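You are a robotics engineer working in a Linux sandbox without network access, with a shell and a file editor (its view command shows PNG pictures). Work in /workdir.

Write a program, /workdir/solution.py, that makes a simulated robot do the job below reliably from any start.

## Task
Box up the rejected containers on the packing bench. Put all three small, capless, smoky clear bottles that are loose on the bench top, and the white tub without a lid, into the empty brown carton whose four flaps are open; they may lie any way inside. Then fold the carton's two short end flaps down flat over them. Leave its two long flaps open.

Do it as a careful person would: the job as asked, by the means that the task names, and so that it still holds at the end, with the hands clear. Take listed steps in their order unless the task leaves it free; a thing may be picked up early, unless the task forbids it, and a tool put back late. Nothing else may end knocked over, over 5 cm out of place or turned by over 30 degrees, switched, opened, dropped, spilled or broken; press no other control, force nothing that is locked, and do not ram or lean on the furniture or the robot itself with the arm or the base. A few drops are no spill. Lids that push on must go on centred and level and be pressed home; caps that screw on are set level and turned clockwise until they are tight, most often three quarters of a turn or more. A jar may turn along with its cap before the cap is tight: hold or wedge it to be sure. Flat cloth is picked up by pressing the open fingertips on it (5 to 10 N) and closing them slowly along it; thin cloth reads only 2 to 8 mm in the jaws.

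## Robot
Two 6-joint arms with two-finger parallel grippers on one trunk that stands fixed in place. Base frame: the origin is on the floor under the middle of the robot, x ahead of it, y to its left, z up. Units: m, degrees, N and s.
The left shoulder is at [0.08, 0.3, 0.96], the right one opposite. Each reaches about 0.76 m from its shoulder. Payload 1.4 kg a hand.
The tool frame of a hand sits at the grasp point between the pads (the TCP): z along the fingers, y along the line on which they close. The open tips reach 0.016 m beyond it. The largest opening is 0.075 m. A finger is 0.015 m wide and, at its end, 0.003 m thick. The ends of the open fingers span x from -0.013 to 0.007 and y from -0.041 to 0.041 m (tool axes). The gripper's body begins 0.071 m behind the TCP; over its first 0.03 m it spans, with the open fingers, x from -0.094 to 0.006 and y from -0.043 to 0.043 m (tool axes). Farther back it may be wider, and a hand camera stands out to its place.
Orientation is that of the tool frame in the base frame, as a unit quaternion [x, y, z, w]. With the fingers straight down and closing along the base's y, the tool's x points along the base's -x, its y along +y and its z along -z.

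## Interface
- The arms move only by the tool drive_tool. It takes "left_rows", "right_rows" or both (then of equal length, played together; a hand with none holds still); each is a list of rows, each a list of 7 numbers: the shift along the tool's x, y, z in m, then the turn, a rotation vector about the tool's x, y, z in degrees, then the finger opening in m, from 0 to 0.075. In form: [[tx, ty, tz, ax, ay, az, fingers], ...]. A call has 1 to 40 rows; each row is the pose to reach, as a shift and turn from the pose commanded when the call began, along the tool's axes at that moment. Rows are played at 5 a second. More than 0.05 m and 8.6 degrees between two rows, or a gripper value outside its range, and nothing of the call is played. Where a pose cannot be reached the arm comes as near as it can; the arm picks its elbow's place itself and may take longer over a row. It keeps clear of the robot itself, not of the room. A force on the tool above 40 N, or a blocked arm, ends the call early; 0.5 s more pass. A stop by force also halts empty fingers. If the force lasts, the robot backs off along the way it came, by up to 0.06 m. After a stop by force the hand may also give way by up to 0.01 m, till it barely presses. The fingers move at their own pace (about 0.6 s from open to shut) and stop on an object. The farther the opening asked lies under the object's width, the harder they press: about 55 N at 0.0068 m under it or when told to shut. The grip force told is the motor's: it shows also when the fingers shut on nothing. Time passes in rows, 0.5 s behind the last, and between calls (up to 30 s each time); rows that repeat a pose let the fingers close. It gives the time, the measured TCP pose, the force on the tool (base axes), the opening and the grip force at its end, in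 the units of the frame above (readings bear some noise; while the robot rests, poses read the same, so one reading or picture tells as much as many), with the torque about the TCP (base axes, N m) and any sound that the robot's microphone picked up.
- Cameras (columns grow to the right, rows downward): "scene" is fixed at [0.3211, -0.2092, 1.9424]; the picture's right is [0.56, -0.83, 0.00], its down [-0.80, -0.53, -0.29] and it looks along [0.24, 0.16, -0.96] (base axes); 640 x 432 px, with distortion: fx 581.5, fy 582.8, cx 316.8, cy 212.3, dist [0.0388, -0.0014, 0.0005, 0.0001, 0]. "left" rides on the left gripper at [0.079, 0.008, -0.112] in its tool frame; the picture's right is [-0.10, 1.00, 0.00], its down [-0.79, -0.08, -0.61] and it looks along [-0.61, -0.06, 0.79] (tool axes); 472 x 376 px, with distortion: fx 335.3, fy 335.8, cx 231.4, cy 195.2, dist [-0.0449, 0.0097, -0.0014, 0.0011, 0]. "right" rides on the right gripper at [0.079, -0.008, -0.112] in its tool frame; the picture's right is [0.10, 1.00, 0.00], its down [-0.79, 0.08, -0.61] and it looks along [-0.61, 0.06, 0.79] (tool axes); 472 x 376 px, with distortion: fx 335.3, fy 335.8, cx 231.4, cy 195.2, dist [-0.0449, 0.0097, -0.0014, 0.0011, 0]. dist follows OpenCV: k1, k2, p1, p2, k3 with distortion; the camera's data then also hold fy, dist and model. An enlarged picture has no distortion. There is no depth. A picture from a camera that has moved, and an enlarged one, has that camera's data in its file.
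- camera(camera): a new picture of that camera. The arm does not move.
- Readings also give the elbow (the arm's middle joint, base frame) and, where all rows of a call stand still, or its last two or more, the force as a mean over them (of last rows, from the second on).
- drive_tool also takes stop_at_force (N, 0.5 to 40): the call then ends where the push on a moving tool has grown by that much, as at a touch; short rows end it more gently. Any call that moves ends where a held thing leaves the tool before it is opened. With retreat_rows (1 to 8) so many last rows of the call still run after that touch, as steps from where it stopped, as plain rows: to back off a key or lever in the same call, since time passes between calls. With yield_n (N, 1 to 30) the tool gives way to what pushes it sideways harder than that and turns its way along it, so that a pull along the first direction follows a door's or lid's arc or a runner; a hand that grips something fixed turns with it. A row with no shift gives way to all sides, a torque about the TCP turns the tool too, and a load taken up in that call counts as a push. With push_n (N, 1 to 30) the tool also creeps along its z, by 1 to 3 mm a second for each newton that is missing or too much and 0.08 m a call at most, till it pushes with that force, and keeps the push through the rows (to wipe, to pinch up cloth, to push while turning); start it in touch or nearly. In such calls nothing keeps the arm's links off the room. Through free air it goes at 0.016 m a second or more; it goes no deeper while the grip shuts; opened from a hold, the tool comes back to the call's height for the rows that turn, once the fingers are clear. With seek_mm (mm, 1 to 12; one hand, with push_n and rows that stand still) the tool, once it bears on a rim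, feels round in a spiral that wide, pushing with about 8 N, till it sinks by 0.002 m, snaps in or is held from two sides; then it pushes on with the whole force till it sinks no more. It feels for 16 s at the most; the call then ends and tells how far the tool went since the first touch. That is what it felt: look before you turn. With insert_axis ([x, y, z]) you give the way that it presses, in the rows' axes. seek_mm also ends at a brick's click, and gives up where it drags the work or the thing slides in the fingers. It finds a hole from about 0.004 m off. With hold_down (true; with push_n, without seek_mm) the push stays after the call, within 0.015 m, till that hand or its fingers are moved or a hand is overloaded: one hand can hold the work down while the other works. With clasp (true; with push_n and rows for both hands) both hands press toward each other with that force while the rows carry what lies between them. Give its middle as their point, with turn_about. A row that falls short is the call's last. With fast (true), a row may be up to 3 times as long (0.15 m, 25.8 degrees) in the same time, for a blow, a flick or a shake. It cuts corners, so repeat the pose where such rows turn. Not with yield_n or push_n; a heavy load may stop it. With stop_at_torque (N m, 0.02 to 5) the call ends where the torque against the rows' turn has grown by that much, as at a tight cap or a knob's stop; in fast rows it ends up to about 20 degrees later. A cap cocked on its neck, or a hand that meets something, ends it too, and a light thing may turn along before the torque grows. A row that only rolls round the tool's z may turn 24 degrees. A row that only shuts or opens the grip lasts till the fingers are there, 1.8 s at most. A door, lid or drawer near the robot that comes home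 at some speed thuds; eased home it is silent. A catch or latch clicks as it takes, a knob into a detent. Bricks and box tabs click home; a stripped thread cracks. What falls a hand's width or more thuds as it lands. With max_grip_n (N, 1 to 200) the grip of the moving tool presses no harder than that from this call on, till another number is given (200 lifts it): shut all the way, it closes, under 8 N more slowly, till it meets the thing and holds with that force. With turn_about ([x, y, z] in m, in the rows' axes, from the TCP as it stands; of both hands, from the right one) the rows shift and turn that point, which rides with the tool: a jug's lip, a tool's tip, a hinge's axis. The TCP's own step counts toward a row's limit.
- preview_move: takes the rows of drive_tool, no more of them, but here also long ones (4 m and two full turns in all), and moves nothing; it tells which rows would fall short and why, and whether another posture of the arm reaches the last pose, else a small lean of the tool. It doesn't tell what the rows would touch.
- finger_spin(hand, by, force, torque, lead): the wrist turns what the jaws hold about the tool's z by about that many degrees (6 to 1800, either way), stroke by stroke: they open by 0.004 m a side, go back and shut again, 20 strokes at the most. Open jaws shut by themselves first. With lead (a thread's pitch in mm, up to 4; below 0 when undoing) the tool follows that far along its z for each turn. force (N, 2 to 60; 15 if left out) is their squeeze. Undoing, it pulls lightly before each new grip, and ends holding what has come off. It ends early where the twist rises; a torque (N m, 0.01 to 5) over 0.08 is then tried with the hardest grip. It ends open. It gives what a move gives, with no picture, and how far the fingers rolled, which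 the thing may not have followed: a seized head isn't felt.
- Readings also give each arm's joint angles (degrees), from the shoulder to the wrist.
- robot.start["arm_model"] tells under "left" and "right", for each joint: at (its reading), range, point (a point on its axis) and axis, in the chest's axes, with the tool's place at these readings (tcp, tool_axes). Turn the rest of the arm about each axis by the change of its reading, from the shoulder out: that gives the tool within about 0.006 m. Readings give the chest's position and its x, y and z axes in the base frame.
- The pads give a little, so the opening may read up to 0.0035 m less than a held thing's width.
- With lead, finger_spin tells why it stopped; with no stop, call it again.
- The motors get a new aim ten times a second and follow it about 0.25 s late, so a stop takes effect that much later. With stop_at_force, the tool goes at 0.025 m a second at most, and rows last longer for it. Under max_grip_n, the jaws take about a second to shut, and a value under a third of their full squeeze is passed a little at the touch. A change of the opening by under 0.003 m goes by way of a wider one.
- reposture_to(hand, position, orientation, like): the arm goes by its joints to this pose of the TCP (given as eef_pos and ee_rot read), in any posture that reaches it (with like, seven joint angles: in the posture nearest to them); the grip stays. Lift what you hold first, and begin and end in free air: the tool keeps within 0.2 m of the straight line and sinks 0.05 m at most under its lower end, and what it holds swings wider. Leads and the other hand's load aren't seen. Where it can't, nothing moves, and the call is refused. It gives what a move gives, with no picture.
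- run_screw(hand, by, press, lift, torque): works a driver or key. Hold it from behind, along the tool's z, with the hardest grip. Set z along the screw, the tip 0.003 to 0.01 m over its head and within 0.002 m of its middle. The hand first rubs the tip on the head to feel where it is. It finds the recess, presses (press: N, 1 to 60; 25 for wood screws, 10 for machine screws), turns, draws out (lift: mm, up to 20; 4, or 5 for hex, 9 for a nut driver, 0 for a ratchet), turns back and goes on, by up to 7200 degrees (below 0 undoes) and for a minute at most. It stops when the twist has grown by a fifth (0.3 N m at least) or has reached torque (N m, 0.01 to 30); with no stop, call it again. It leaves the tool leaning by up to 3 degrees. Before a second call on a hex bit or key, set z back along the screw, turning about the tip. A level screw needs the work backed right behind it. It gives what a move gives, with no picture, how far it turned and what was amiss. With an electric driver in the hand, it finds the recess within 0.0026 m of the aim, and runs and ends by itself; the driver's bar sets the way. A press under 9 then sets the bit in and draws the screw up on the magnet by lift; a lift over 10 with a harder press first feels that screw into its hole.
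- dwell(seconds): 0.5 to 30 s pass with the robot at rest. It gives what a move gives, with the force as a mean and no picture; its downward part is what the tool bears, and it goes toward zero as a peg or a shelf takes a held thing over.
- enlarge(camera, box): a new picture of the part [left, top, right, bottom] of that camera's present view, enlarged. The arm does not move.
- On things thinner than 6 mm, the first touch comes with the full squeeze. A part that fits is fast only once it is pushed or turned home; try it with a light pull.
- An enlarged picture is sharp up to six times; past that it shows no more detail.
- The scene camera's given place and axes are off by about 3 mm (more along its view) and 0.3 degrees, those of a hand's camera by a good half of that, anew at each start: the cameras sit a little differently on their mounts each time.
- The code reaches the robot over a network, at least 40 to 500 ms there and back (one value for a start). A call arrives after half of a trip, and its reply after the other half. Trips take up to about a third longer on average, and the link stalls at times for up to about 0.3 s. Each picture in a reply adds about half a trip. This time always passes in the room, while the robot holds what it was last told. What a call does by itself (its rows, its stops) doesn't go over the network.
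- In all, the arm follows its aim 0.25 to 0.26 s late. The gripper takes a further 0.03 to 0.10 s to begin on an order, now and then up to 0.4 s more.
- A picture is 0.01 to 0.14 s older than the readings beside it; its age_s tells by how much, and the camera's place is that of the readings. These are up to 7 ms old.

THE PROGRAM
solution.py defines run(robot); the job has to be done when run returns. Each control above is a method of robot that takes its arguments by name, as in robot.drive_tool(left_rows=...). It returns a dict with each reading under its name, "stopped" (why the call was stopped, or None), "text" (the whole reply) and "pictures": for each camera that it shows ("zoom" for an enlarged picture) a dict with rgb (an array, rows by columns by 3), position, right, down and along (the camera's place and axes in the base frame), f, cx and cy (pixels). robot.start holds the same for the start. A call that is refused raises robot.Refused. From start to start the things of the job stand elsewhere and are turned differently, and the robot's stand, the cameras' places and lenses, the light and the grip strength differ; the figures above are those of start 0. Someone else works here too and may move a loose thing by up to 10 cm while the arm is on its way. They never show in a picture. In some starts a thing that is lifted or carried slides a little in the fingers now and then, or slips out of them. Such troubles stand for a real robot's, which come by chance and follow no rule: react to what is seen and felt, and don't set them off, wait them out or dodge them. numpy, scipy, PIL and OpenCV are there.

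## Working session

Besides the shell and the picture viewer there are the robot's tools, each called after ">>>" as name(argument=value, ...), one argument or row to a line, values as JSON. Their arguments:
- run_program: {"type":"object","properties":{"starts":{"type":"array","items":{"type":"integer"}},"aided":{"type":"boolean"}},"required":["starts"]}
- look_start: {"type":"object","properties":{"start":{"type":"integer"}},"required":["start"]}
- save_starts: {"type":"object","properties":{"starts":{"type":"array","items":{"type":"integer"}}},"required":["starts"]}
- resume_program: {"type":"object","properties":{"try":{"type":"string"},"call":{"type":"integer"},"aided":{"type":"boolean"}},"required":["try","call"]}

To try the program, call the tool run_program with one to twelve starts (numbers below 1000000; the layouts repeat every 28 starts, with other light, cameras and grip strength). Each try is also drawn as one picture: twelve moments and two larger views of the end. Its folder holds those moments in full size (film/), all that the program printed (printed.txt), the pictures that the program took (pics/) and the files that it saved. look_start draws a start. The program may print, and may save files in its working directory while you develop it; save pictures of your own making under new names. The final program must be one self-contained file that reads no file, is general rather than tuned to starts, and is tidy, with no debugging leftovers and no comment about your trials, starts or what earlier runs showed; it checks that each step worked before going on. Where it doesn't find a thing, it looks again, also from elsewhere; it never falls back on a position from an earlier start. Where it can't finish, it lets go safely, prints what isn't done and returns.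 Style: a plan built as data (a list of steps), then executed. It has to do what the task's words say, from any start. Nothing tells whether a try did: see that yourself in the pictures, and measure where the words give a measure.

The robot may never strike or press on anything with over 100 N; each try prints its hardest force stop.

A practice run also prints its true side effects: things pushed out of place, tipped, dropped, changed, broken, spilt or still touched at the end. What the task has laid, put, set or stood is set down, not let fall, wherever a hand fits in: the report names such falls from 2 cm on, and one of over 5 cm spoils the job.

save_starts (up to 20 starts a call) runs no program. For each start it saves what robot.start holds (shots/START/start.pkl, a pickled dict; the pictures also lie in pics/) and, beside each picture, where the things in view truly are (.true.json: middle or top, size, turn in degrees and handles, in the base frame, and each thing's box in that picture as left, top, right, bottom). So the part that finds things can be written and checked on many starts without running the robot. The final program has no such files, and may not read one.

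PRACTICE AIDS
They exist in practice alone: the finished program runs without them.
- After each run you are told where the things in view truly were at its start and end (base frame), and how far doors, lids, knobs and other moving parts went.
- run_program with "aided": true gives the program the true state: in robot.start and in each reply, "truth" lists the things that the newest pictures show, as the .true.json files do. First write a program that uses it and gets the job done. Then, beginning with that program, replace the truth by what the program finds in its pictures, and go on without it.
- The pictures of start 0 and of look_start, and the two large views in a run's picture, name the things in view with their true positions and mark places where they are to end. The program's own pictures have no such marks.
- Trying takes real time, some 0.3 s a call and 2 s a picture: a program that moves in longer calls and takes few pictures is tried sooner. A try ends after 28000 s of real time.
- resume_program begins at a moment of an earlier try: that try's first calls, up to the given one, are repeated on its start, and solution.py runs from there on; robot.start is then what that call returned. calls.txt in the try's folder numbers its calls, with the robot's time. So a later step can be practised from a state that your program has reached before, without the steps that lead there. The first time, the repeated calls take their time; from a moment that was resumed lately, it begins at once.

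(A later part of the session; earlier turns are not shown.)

>>> run_program(
  starts=[280,281,282,283,284,285,286,287,288,289],
)

```text
start 280: the program ran to its end; ended at 288 s after 119 calls; force stops 0; side effects: none; picture: runs/028_start280/film.png
truly, at the start (base frame, m): retained sample bottle middle [0.713, -0.3, 0.862], turned 84.0 degrees; bench carton middle [0.591, -0.083, 0.871], turned -86.0 degrees; retained sample bottle middle [0.62, 0.137, 0.862], turned 33.0 degrees; cracked bottle middle [0.528, -0.4, 0.862], turned 168.0 degrees; small tub middle [0.61, 0.448, 0.869], turned 75.0 degrees; bench carton first short flap middle [0.601, -0.244, 0.968], turned to 100.0 degrees (shut 0.0, open 115.0); bench carton second short flap middle [0.581, 0.081, 0.968], turned to 103.0 degrees (shut 0.0, open 115.0); bench carton second long flap middle [0.472, -0.091, 0.972], turned to 109.0 degrees (shut 0.0, open 115.0); tool drawer middle [0.624, -0.4, 0.695], slid to 0.0 (shut 0.0, open 0.36)
truly, at the end (base frame, m): retained sample bottle middle [0.555, -0.056, 0.868], turned 121.0 degrees; bench carton middle [0.591, -0.083, 0.871], turned -86.0 degrees; retained sample bottle middle [0.649, -0.155, 0.868], turned 46.0 degrees; cracked bottle middle [0.592, -0.013, 0.868], turned -108.0 degrees; small tub middle [0.645, -0.064, 0.875], turned 40.0 degrees; bench carton first short flap middle [0.598, -0.187, 0.92], turned to -0.0 degrees (shut 0.0, open 115.0); bench carton second short flap middle [0.585, 0.021, 0.92], turned to -0.0 degrees (shut 0.0, open 115.0); bench carton second long flap middle [0.472, -0.09, 0.972], turned to 109.2 degrees (shut 0.0, open 115.0)
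truly, parts that move: bench carton first short flap turns from 0 (shut) to 115 (open) degrees: 100 at the start, -0 to 100 on the way, -0 at the end; bench carton second short flap turns from 0 (shut) to 115 (open) degrees: 103 at the start, -0 to 103 on the way, -0 at the end; bench carton second long flap turns from 0 (shut) to 115 (open) degrees: 109 at the start, 109 to 109.2 on the way, 109.2 at the end; tool drawer slides from 0 (shut) to 360 (open) mm: 0 at the start, 0 to 0 on the way, 0 at the end; bench carton first long flap turns from 0 (shut) to 115 (open) degrees: 106 at the start, 106 to 106.2 on the way, 106.2 at the end; scale tare button slides from 0 (shut) to 5 (open) mm: -0 at the start, -0 to -0 on the way, -0 at the end; packed carton second short flap turns from 0 (shut) to 115 (open) degrees: -0 at the start, -0 to -0 on the way, -0 at the end; packed carton first long flap turns from 0 (shut) to 115 (open) degrees: 3.7 at the start, 3.7 to 3.7 on the way, 3.7 at the end
The containers are in the carton and its short flaps are down.

start 281: the program ran to its end; ended at 284 s after 118 calls; force stops 0; side effects: none; picture: runs/028_start281/film.png
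truly, at the start (base frame, m): retained sample bottle middle [0.673, -0.311, 0.862], turned -89.0 degrees; bench carton middle [0.558, 0.034, 0.871], turned 90.0 degrees; retained sample bottle middle [0.595, 0.298, 0.862], turned -33.0 degrees; cracked bottle middle [0.705, -0.43, 0.862], turned 113.0 degrees; small tub middle [0.671, 0.391, 0.869], turned 38.0 degrees; bench carton first short flap middle [0.557, 0.196, 0.968], turned to 100.0 degrees (shut 0.0, open 115.0); bench carton second short flap middle [0.559, -0.13, 0.968], turned to 103.0 degrees (shut 0.0, open 115.0); bench carton first long flap middle [0.441, 0.033, 0.973], turned to 106.0 degrees (shut 0.0, open 115.0); tool drawer middle [0.624, -0.45, 0.695], slid to 0.0 (shut 0.0, open 0.36); bench carton second long flap middle [0.678, 0.035, 0.972], turned to 109.0 degrees (shut 0.0, open 115.0); packed carton first long flap middle [0.817, 0.418, 0.928], turned to 3.7 degrees (shut 0.0, open 115.0)
truly, at the end (base frame, m): retained sample bottle middle [0.603, 0.07, 0.868], turned -31.0 degrees; bench carton middle [0.558, 0.034, 0.871], turned 90.0 degrees; retained sample bottle middle [0.606, -0.053, 0.868], turned -85.0 degrees; cracked bottle middle [0.548, 0.102, 0.868], turned -152.0 degrees; small tub middle [0.536, 0.04, 0.875], turned -38.0 degrees; bench carton first short flap middle [0.558, 0.138, 0.92], turned to -0.0 degrees (shut 0.0, open 115.0); bench carton second short flap middle [0.559, -0.07, 0.92], turned to -0.0 degrees (shut 0.0, open 115.0); bench carton first long flap middle [0.441, 0.033, 0.973], turned to 106.1 degrees (shut 0.0, open 115.0)
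truly, parts that move: bench carton first short flap turns from 0 (shut) to 115 (open) degrees: 100 at the start, -0 to 100 on the way, -0 at the end; bench carton second short flap turns from 0 (shut) to 115 (open) degrees: 103 at the start, -0 to 103 on the way, -0 at the end; bench carton first long flap turns from 0 (shut) to 115 (open) degrees: 106 at the start, 106 to 106.1 on the way, 106.1 at the end; tool drawer slides from 0 (shut) to 360 (open) mm: 0 at the start, 0 to 0 on the way, 0 at the end; bench carton second long flap turns from 0 (shut) to 115 (open) degrees: 109 at the start, 109 to 109.1 on the way, 109.1 at the end; packed carton first long flap turns from 0 (shut) to 115 (open) degrees: 3.7 at the start, 3.7 to 3.7 on the way, 3.7 at the end; packed carton second short flap turns from 0 (shut) to 115 (open) degrees: -0 at the start, -0 to -0 on the way, -0 at the end; packed carton first short flap turns from 0 (shut) to 115 (open) degrees: -0 at the start, -0 to -0 on the way, -0 at the end
The containers are in the carton and its short flaps are down.

start 282: the program ran to its end; ended at 269 s after 116 calls; force stops 0; side effects: none; picture: runs/028_start282/film.png
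truly, at the start (base frame, m): retained sample bottle middle [0.599, -0.298, 0.862], turned 156.0 degrees; bench carton middle [0.6, -0.05, 0.871], turned -90.0 degrees; retained sample bottle middle [0.696, 0.215, 0.862], turned -84.0 degrees; cracked bottle middle [0.511, -0.376, 0.862], turned 103.0 degrees; small tub middle [0.628, 0.306, 0.869], turned -78.0 degrees; bench carton first short flap middle [0.6, -0.212, 0.968], turned to 100.0 degrees (shut 0.0, open 115.0); bench carton second short flap middle [0.6, 0.114, 0.968], turned to 103.0 degrees (shut 0.0, open 115.0); bench carton second long flap middle [0.48, -0.05, 0.972], turned to 109.0 degrees (shut 0.0, open 115.0); tool drawer middle [0.624, -0.45, 0.695], slid to 0.0 (shut 0.0, open 0.36); bench carton first long flap middle [0.717, -0.05, 0.973], turned to 106.0 degrees (shut 0.0, open 115.0); packed carton first long flap middle [0.817, 0.418, 0.928], turned to 3.7 degrees (shut 0.0, open 115.0)
truly, at the end (base frame, m): retained sample bottle middle [0.585, -0.035, 0.868], turned -150.0 degrees; bench carton middle [0.6, -0.05, 0.871], turned -90.0 degrees; retained sample bottle middle [0.597, -0.088, 0.868], turned -165.0 degrees; cracked bottle middle [0.617, 0.021, 0.868], turned 169.0 degrees; small tub middle [0.653, -0.044, 0.875], turned -101.0 degrees; bench carton first short flap middle [0.6, -0.154, 0.92], turned to -0.0 degrees (shut 0.0, open 115.0); bench carton second short flap middle [0.6, 0.054, 0.92], turned to -0.0 degrees (shut 0.0, open 115.0); bench carton second long flap middle [0.48, -0.05, 0.972], turned to 109.2 degrees (shut 0.0, open 115.0)
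truly, parts that move: bench carton first short flap turns from 0 (shut) to 115 (open) degrees: 100 at the start, -0 to 100 on the way, -0 at the end; bench carton second short flap turns from 0 (shut) to 115 (open) degrees: 103 at the start, -0 to 103 on the way, -0 at the end; bench carton second long flap turns from 0 (shut) to 115 (open) degrees: 109 at the start, 109 to 109.2 on the way, 109.2 at the end; tool drawer slides from 0 (shut) to 360 (open) mm: 0 at the start, 0 to 0 on the way, 0 at the end; bench carton first long flap turns from 0 (shut) to 115 (open) degrees: 106 at the start, 106 to 106.2 on the way, 106.2 at the end; packed carton first long flap turns from 0 (shut) to 115 (open) degrees: 3.7 at the start, 3.7 to 3.7 on the way, 3.7 at the end; scale tare button slides from 0 (shut) to 5 (open) mm: -0 at the start, -0 to -0 on the way, -0 at the end; packed carton second short flap turns from 0 (shut) to 115 (open) degrees: -0 at the start, -0 to -0 on the way, -0 at the end
The containers are in the carton and its short flaps are down.

start 283: the program ran to its end; ended at 279 s after 116 calls; force stops 0; side effects: none; picture: runs/028_start283/film.png
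truly, at the start (base frame, m): retained sample bottle middle [0.57, -0.156, 0.862], turned -70.0 degrees; bench carton middle [0.573, 0.082, 0.871], turned -90.0 degrees; retained sample bottle middle [0.52, 0.394, 0.862], turned 11.0 degrees; cracked bottle middle [0.507, -0.414, 0.862], turned 165.0 degrees; small tub middle [0.662, 0.384, 0.869], turned -108.0 degrees; bench carton first short flap middle [0.574, -0.08, 0.968], turned to 100.0 degrees (shut 0.0, open 115.0); bench carton second short flap middle [0.572, 0.246, 0.968], turned to 103.0 degrees (shut 0.0, open 115.0); bench carton second long flap middle [0.453, 0.081, 0.972], turned to 109.0 degrees (shut 0.0, open 115.0); tool drawer middle [0.624, -0.35, 0.695], slid to 0.0 (shut 0.0, open 0.36)
truly, at the end (base frame, m): retained sample bottle middle [0.558, 0.094, 0.868], turned -29.0 degrees; bench carton middle [0.573, 0.082, 0.871], turned -90.0 degrees; retained sample bottle middle [0.548, 0.022, 0.868], turned -94.0 degrees; cracked bottle middle [0.629, 0.015, 0.868], turned -157.0 degrees; small tub middle [0.618, 0.098, 0.875], turned -158.0 degrees; bench carton first short flap middle [0.574, -0.022, 0.92], turned to -0.0 degrees (shut 0.0, open 115.0); bench carton second short flap middle [0.573, 0.186, 0.92], turned to -0.0 degrees (shut 0.0, open 115.0); bench carton second long flap middle [0.453, 0.081, 0.972], turned to 109.2 degrees (shut 0.0, open 115.0)
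truly, parts that move: bench carton first short flap turns from 0 (shut) to 115 (open) degrees: 100 at the start, -0 to 100 on the way, -0 at the end; bench carton second short flap turns from 0 (shut) to 115 (open) degrees: 103 at the start, -0 to 103 on the way, -0 at the end; bench carton second long flap turns from 0 (shut) to 115 (open) degrees: 109 at the start, 109 to 109.2 on the way, 109.2 at the end; tool drawer slides from 0 (shut) to 360 (open) mm: 0 at the start, 0 to 0 on the way, 0 at the end; bench carton first long flap turns from 0 (shut) to 115 (open) degrees: 106 at the start, 106 to 106.1 on the way, 106.1 at the end; packed carton first long flap turns from 0 (shut) to 115 (open) degrees: 3.7 at the start, 3.7 to 3.7 on the way, 3.7 at the end; packed carton second short flap turns from 0 (shut) to 115 (open) degrees: -0 at the start, -0 to -0 on the way, -0 at the end; scale tare button slides from 0 (shut) to 5 (open) mm: -0 at the start, -0 to -0 on the way, -0 at the end
The containers are in the carton and its short flaps are down.

start 284: the program ran to its end; ended at 268 s after 117 calls; force stops 0; side effects: none; picture: runs/028_start284/film.png
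truly, at the start (base frame, m): retained sample bottle middle [0.71, -0.247, 0.862], turned -91.0 degrees; bench carton middle [0.632, -0.008, 0.871], turned -87.0 degrees; retained sample bottle middle [0.634, 0.294, 0.862], turned -96.0 degrees; cracked bottle middle [0.555, -0.377, 0.862], turned 142.0 degrees; small tub middle [0.655, 0.421, 0.869], turned 158.0 degrees; bench carton first short flap middle [0.64, -0.17, 0.968], turned to 100.0 degrees (shut 0.0, open 115.0); bench carton second short flap middle [0.623, 0.156, 0.968], turned to 103.0 degrees (shut 0.0, open 115.0); bench carton second long flap middle [0.512, -0.014, 0.972], turned to 109.0 degrees (shut 0.0, open 115.0); tool drawer middle [0.674, -0.4, 0.695], slid to 0.0 (shut 0.0, open 0.36)
truly, at the end (base frame, m): retained sample bottle middle [0.618, 0.019, 0.868], turned -20.0 degrees; bench carton middle [0.632, -0.008, 0.871], turned -87.0 degrees; retained sample bottle middle [0.635, -0.05, 0.868], turned 171.0 degrees; cracked bottle middle [0.688, -0.073, 0.868], turned 177.0 degrees; small tub middle [0.674, 0.004, 0.875], turned 111.0 degrees; bench carton first short flap middle [0.638, -0.112, 0.92], turned to -0.0 degrees (shut 0.0, open 115.0); bench carton second short flap middle [0.627, 0.096, 0.92], turned to -0.0 degrees (shut 0.0, open 115.0)
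truly, parts that move: bench carton first short flap turns from 0 (shut) to 115 (open) degrees: 100 at the start, -0 to 100 on the way, -0 at the end; bench carton second short flap turns from 0 (shut) to 115 (open) degrees: 103 at the start, -0 to 103 on the way, -0 at the end; bench carton second long flap turns from 0 (shut) to 115 (open) degrees: 109 at the start, 109 to 109.1 on the way, 109.1 at the end; tool drawer slides from 0 (shut) to 360 (open) mm: 0 at the start, 0 to 0 on the way, 0 at the end; bench carton first long flap turns from 0 (shut) to 115 (open) degrees: 106 at the start, 106 to 106.1 on the way, 106.1 at the end; scale tare button slides from 0 (shut) to 5 (open) mm: -0 at the start, -0 to -0 on the way, -0 at the end; packed carton first long flap turns from 0 (shut) to 115 (open) degrees: 3.7 at the start, 3.7 to 3.7 on the way, 3.7 at the end; packed carton second short flap turns from 0 (shut) to 115 (open) degrees: -0 at the start, -0 to -0 on the way, -0 at the end
The containers are in the carton and its short flaps are down.

start 285: the program ran to its end; ended at 306 s after 126 calls; force stops 0; side effects: none; picture: runs/028_start285/film.png
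truly, at the start (base frame, m): retained sample bottle middle [0.699, -0.254, 0.862], turned -3.0 degrees; bench carton middle [0.6, 0.0, 0.871], turned -90.0 degrees; retained sample bottle middle [0.509, 0.331, 0.862], turned -33.0 degrees; cracked bottle middle [0.647, -0.408, 0.862], turned -56.0 degrees; small tub middle [0.696, 0.387, 0.869], turned 178.0 degrees; bench carton first short flap middle [0.6, -0.162, 0.968], turned to 100.0 degrees (shut 0.0, open 115.0); bench carton second short flap middle [0.6, 0.164, 0.968], turned to 103.0 degrees (shut 0.0, open 115.0); tool drawer middle [0.624, -0.4, 0.695], slid to 0.0 (shut 0.0, open 0.36); bench carton second long flap middle [0.48, 0.0, 0.972], turned to 109.0 degrees (shut 0.0, open 115.0); bench carton first long flap middle [0.717, 0.0, 0.973], turned to 106.0 degrees (shut 0.0, open 115.0)
truly, at the end (base frame, m): retained sample bottle middle [0.647, 0.007, 0.868], turned 37.0 degrees; bench carton middle [0.6, 0.0, 0.871], turned -90.0 degrees; retained sample bottle middle [0.615, -0.07, 0.868], turned -89.0 degrees; cracked bottle middle [0.608, 0.066, 0.868], turned 17.0 degrees; small tub middle [0.58, 0.006, 0.875], turned 102.0 degrees; bench carton first short flap middle [0.6, -0.104, 0.92], turned to -0.0 degrees (shut 0.0, open 115.0); bench carton second short flap middle [0.6, 0.104, 0.92], turned to -0.0 degrees (shut 0.0, open 115.0); bench carton second long flap middle [0.48, 0.0, 0.972], turned to 109.1 degrees (shut 0.0, open 115.0)
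truly, parts that move: bench carton first short flap turns from 0 (shut) to 115 (open) degrees: 100 at the start, -0 to 100 on the way, -0 at the end; bench carton second short flap turns from 0 (shut) to 115 (open) degrees: 103 at the start, -0 to 103 on the way, -0 at the end; tool drawer slides from 0 (shut) to 360 (open) mm: 0 at the start, 0 to 0 on the way, 0 at the end; bench carton second long flap turns from 0 (shut) to 115 (open) degrees: 109 at the start, 109 to 109.1 on the way, 109.1 at the end; bench carton first long flap turns from 0 (shut) to 115 (open) degrees: 106 at the start, 106 to 106.1 on the way, 106.1 at the end; scale tare button slides from 0 (shut) to 5 (open) mm: -0 at the start, -0 to -0 on the way, -0 at the end; packed carton first long flap turns from 0 (shut) to 115 (open) degrees: 3.7 at the start, 3.7 to 3.7 on the way, 3.7 at the end; packed carton second short flap turns from 0 (shut) to 115 (open) degrees: -0 at the start, -0 to -0 on the way, -0 at the end
pack container 1 of 4: the bottle is no longer where it was
The containers are in the carton and its short flaps are down.

start 286: the program ran to its end; ended at 269 s after 117 calls; force stops 0; side effects: none; picture: runs/028_start286/film.png
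truly, at the start (base frame, m): retained sample bottle middle [0.666, -0.198, 0.862], turned -24.0 degrees; bench carton middle [0.6, 0.0, 0.871], turned -90.0 degrees; retained sample bottle middle [0.61, 0.268, 0.862], turned 26.0 degrees; cracked bottle middle [0.64, -0.327, 0.862], turned -36.0 degrees; small tub middle [0.522, 0.35, 0.869], turned -163.0 degrees; bench carton first short flap middle [0.6, -0.162, 0.968], turned to 100.0 degrees (shut 0.0, open 115.0); bench carton second short flap middle [0.6, 0.164, 0.968], turned to 103.0 degrees (shut 0.0, open 115.0); tool drawer middle [0.624, -0.4, 0.695], slid to 0.0 (shut 0.0, open 0.36); bench carton second long flap middle [0.48, 0.0, 0.972], turned to 109.0 degrees (shut 0.0, open 115.0); bench carton first long flap middle [0.717, 0.0, 0.973], turned to 106.0 degrees (shut 0.0, open 115.0)
truly, at the end (base frame, m): retained sample bottle middle [0.588, 0.083, 0.868], turned -20.0 degrees; bench carton middle [0.6, 0.0, 0.871], turned -90.0 degrees; retained sample bottle middle [0.603, -0.049, 0.868], turned -35.0 degrees; cracked bottle middle [0.636, 0.048, 0.868], turned 15.0 degrees; small tub middle [0.58, 0.014, 0.875], turned 129.0 degrees; bench carton first short flap middle [0.6, -0.104, 0.92], turned to -0.0 degrees (shut 0.0, open 115.0); bench carton second short flap middle [0.6, 0.104, 0.92], turned to -0.0 degrees (shut 0.0, open 115.0)
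truly, parts that move: bench carton first short flap turns from 0 (shut) to 115 (open) degrees: 100 at the start, -0 to 100 on the way, -0 at the end; bench carton second short flap turns from 0 (shut) to 115 (open) degrees: 103 at the start, -0 to 103 on the way, -0 at the end; tool drawer slides from 0 (shut) to 360 (open) mm: 0 at the start, 0 to 0 on the way, 0 at the end; bench carton second long flap turns from 0 (shut) to 115 (open) degrees: 109 at the start, 109 to 109.2 on the way, 109.2 at the end; bench carton first long flap turns from 0 (shut) to 115 (open) degrees: 106 at the start, 106 to 106.1 on the way, 106.1 at the end; scale tare button slides from 0 (shut) to 5 (open) mm: -0 at the start, -0 to -0 on the way, -0 at the end; packed carton first long flap turns from 0 (shut) to 115 (open) degrees: 3.7 at the start, 3.7 to 3.7 on the way, 3.7 at the end; packed carton second short flap turns from 0 (shut) to 115 (open) degrees: -0 at the start, -0 to -0 on the way, -0 at the end
The containers are in the carton and its short flaps are down.

start 287: the program ran to its end; ended at 315 s after 117 calls; force stops 0; side effects: none; picture: runs/028_start287/film.png
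truly, at the start (base frame, m): retained sample bottle middle [0.606, -0.218, 0.862], turned -85.0 degrees; bench carton middle [0.573, 0.04, 0.871], turned 84.0 degrees; retained sample bottle middle [0.596, 0.392, 0.862], turned 101.0 degrees; cracked bottle middle [0.503, -0.248, 0.862], turned -34.0 degrees; small tub middle [0.673, 0.508, 0.869], turned -66.0 degrees; bench carton first short flap middle [0.59, 0.201, 0.968], turned to 100.0 degrees (shut 0.0, open 115.0); bench carton second short flap middle [0.556, -0.123, 0.968], turned to 103.0 degrees (shut 0.0, open 115.0); bench carton first long flap middle [0.456, 0.052, 0.973], turned to 106.0 degrees (shut 0.0, open 115.0); tool drawer middle [0.624, -0.35, 0.695], slid to 0.0 (shut 0.0, open 0.36); bench carton second long flap middle [0.692, 0.027, 0.972], turned to 109.0 degrees (shut 0.0, open 115.0); scale tare button middle [0.764, 0.078, 0.852], slid to -0.0 (shut 0.0, open 0.005)
truly, at the end (base frame, m): retained sample bottle middle [0.567, 0.121, 0.868], turned -35.0 degrees; bench carton middle [0.573, 0.04, 0.871], turned 84.0 degrees; retained sample bottle middle [0.606, -0.05, 0.868], turned 29.0 degrees; cracked bottle middle [0.619, 0.063, 0.868], turned -7.0 degrees; small tub middle [0.563, 0.039, 0.875], turned -152.0 degrees; bench carton first short flap middle [0.584, 0.144, 0.92], turned to -0.0 degrees (shut 0.0, open 115.0); bench carton second short flap middle [0.562, -0.064, 0.92], turned to -0.0 degrees (shut 0.0, open 115.0); bench carton first long flap middle [0.457, 0.052, 0.973], turned to 106.2 degrees (shut 0.0, open 115.0)
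truly, parts that move: bench carton first short flap turns from 0 (shut) to 115 (open) degrees: 100 at the start, -0 to 100 on the way, -0 at the end; bench carton second short flap turns from 0 (shut) to 115 (open) degrees: 103 at the start, -0 to 103 on the way, -0 at the end; bench carton first long flap turns from 0 (shut) to 115 (open) degrees: 106 at the start, 106 to 106.2 on the way, 106.2 at the end; tool drawer slides from 0 (shut) to 360 (open) mm: 0 at the start, 0 to 0 on the way, 0 at the end; bench carton second long flap turns from 0 (shut) to 115 (open) degrees: 109 at the start, 109 to 109.2 on the way, 109.2 at the end; scale tare button slides from 0 (shut) to 5 (open) mm: -0 at the start, -0 to -0 on the way, -0 at the end; packed carton first long flap turns from 0 (shut) to 115 (open) degrees: 3.7 at the start, 3.7 to 3.7 on the way, 3.7 at the end; packed carton second short flap turns from 0 (shut) to 115 (open) degrees: -0 at the start, -0 to -0 on the way, -0 at the end
The containers are in the carton and its short flaps are down.

start 288: the program ran to its end; ended at 278 s after 114 calls; force stops 0; side effects: none; picture: runs/028_start288/film.png
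truly, at the start (base frame, m): retained sample bottle middle [0.636, -0.251, 0.862], turned -92.0 degrees; bench carton middle [0.575, -0.051, 0.871], turned -94.0 degrees; retained sample bottle middle [0.516, 0.201, 0.862], turned 119.0 degrees; cracked bottle middle [0.681, -0.356, 0.862], turned 149.0 degrees; small tub middle [0.541, 0.421, 0.869], turned -49.0 degrees; bench carton first short flap middle [0.563, -0.212, 0.968], turned to 100.0 degrees (shut 0.0, open 115.0); bench carton second short flap middle [0.587, 0.113, 0.968], turned to 103.0 degrees (shut 0.0, open 115.0); bench carton second long flap middle [0.456, -0.042, 0.972], turned to 109.0 degrees (shut 0.0, open 115.0); tool drawer middle [0.624, -0.4, 0.695], slid to 0.0 (shut 0.0, open 0.36); bench carton first long flap middle [0.692, -0.06, 0.973], turned to 106.0 degrees (shut 0.0, open 115.0)
truly, at the end (base frame, m): retained sample bottle middle [0.625, 0.009, 0.868], turned -92.0 degrees; bench carton middle [0.575, -0.051, 0.871], turned -94.0 degrees; retained sample bottle middle [0.537, -0.071, 0.868], turned 58.0 degrees; cracked bottle middle [0.552, 0.003, 0.868], turned -120.0 degrees; small tub middle [0.618, -0.06, 0.875], turned -111.0 degrees; bench carton first short flap middle [0.568, -0.155, 0.92], turned to -0.0 degrees (shut 0.0, open 115.0); bench carton second short flap middle [0.583, 0.053, 0.92], turned to -0.0 degrees (shut 0.0, open 115.0); bench carton second long flap middle [0.456, -0.042, 0.972], turned to 109.1 degrees (shut 0.0, open 115.0)
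truly, parts that move: bench carton first short flap turns from 0 (shut) to 115 (open) degrees: 100 at the start, -0 to 100 on the way, -0 at the end; bench carton second short flap turns from 0 (shut) to 115 (open) degrees: 103 at the start, -0 to 103 on the way, -0 at the end; bench carton second long flap turns from 0 (shut) to 115 (open) degrees: 109 at the start, 109 to 109.1 on the way, 109.1 at the end; tool drawer slides from 0 (shut) to 360 (open) mm: 0 at the start, 0 to 0 on the way, 0 at the end; bench carton first long flap turns from 0 (shut) to 115 (open) degrees: 106 at the start, 106 to 106.1 on the way, 106.1 at the end; packed carton first long flap turns from 0 (shut) to 115 (open) degrees: 3.7 at the start, 3.7 to 3.7 on the way, 3.7 at the end; packed carton second short flap turns from 0 (shut) to 115 (open) degrees: -0 at the start, -0 to -0 on the way, -0 at the end; scale tare button slides from 0 (shut) to 5 (open) mm: -0 at the start, -0 to -0 on the way, -0 at the end
The containers are in the carton and its short flaps are down.

start 289: the program ran to its end; ended at 278 s after 118 calls; force stops 0; side effects: none; picture: runs/028_start289/film.png
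truly, at the start (base frame, m): retained sample bottle middle [0.517, -0.311, 0.862], turned 94.0 degrees; bench carton middle [0.596, 0.013, 0.871], turned 86.0 degrees; retained sample bottle middle [0.693, 0.241, 0.862], turned 157.0 degrees; cracked bottle middle [0.585, -0.392, 0.862], turned -162.0 degrees; small tub middle [0.625, 0.398, 0.869], turned 177.0 degrees; bench carton first short flap middle [0.606, 0.174, 0.968], turned to 100.0 degrees (shut 0.0, open 115.0); bench carton second short flap middle [0.586, -0.151, 0.968], turned to 103.0 degrees (shut 0.0, open 115.0); bench carton first long flap middle [0.479, 0.02, 0.973], turned to 106.0 degrees (shut 0.0, open 115.0); tool drawer middle [0.624, -0.4, 0.695], slid to 0.0 (shut 0.0, open 0.36); bench carton second long flap middle [0.715, 0.006, 0.972], turned to 109.0 degrees (shut 0.0, open 115.0)
truly, at the end (base frame, m): retained sample bottle middle [0.602, 0.069, 0.868], turned 167.0 degrees; bench carton middle [0.596, 0.013, 0.871], turned 87.0 degrees; retained sample bottle middle [0.619, -0.053, 0.868], turned 136.0 degrees; cracked bottle middle [0.648, 0.036, 0.868], turned -108.0 degrees; small tub middle [0.589, 0.004, 0.875], turned 100.0 degrees; bench carton first short flap middle [0.603, 0.117, 0.92], turned to -0.0 degrees (shut 0.0, open 115.0); bench carton second short flap middle [0.59, -0.091, 0.92], turned to -0.0 degrees (shut 0.0, open 115.0); bench carton first long flap middle [0.479, 0.02, 0.973], turned to 106.1 degrees (shut 0.0, open 115.0)
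truly, parts that move: bench carton first short flap turns from 0 (shut) to 115 (open) degrees: 100 at the start, -0 to 100 on the way, -0 at the end; bench carton second short flap turns from 0 (shut) to 115 (open) degrees: 103 at the start, -0 to 103 on the way, -0 at the end; bench carton first long flap turns from 0 (shut) to 115 (open) degrees: 106 at the start, 106 to 106.1 on the way, 106.1 at the end; tool drawer slides from 0 (shut) to 360 (open) mm: 0 at the start, 0 to 0 on the way, 0 at the end; bench carton second long flap turns from 0 (shut) to 115 (open) degrees: 109 at the start, 109 to 109.2 on the way, 109.2 at the end; packed carton first long flap turns from 0 (shut) to 115 (open) degrees: 3.7 at the start, 3.7 to 3.7 on the way, 3.7 at the end; packed carton second short flap turns from 0 (shut) to 115 (open) degrees: -0 at the start, -0 to -0 on the way, -0 at the end; packed carton second long flap turns from 0 (shut) to 115 (open) degrees: 6.7 at the start, 6.7 to 6.7 on the way, 6.7 at the end
The containers are in the carton and its short flaps are down.
```

View /workdir/runs/028_start285/film.png

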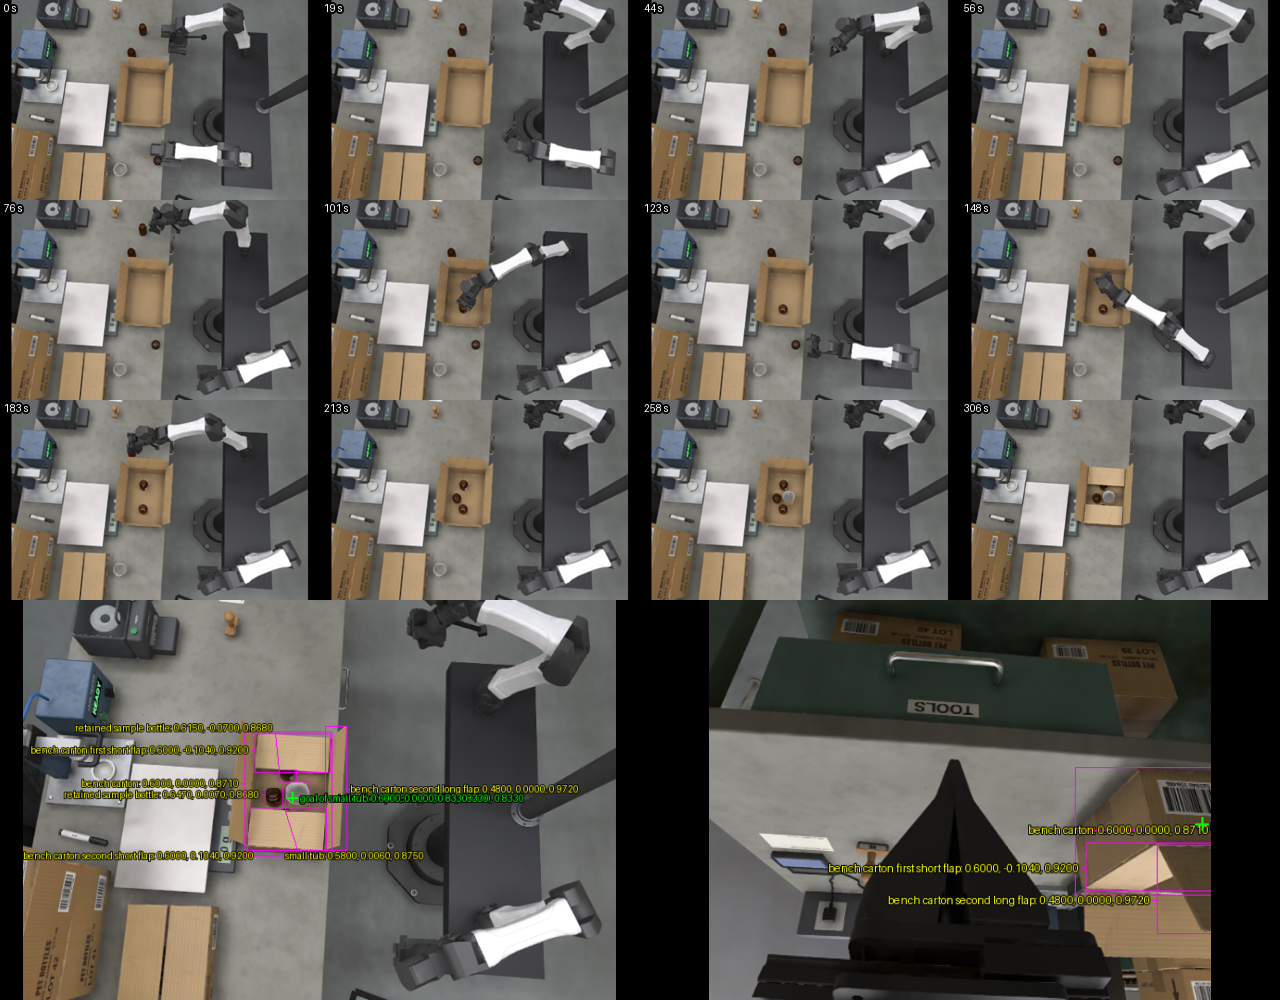

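```bash
cd /workdir && cp solution.py dev/solution_v1.py && md5sum solution.py
```

```text
97288c723ec6a9ce3abf88e16ba8928f  solution.py
```

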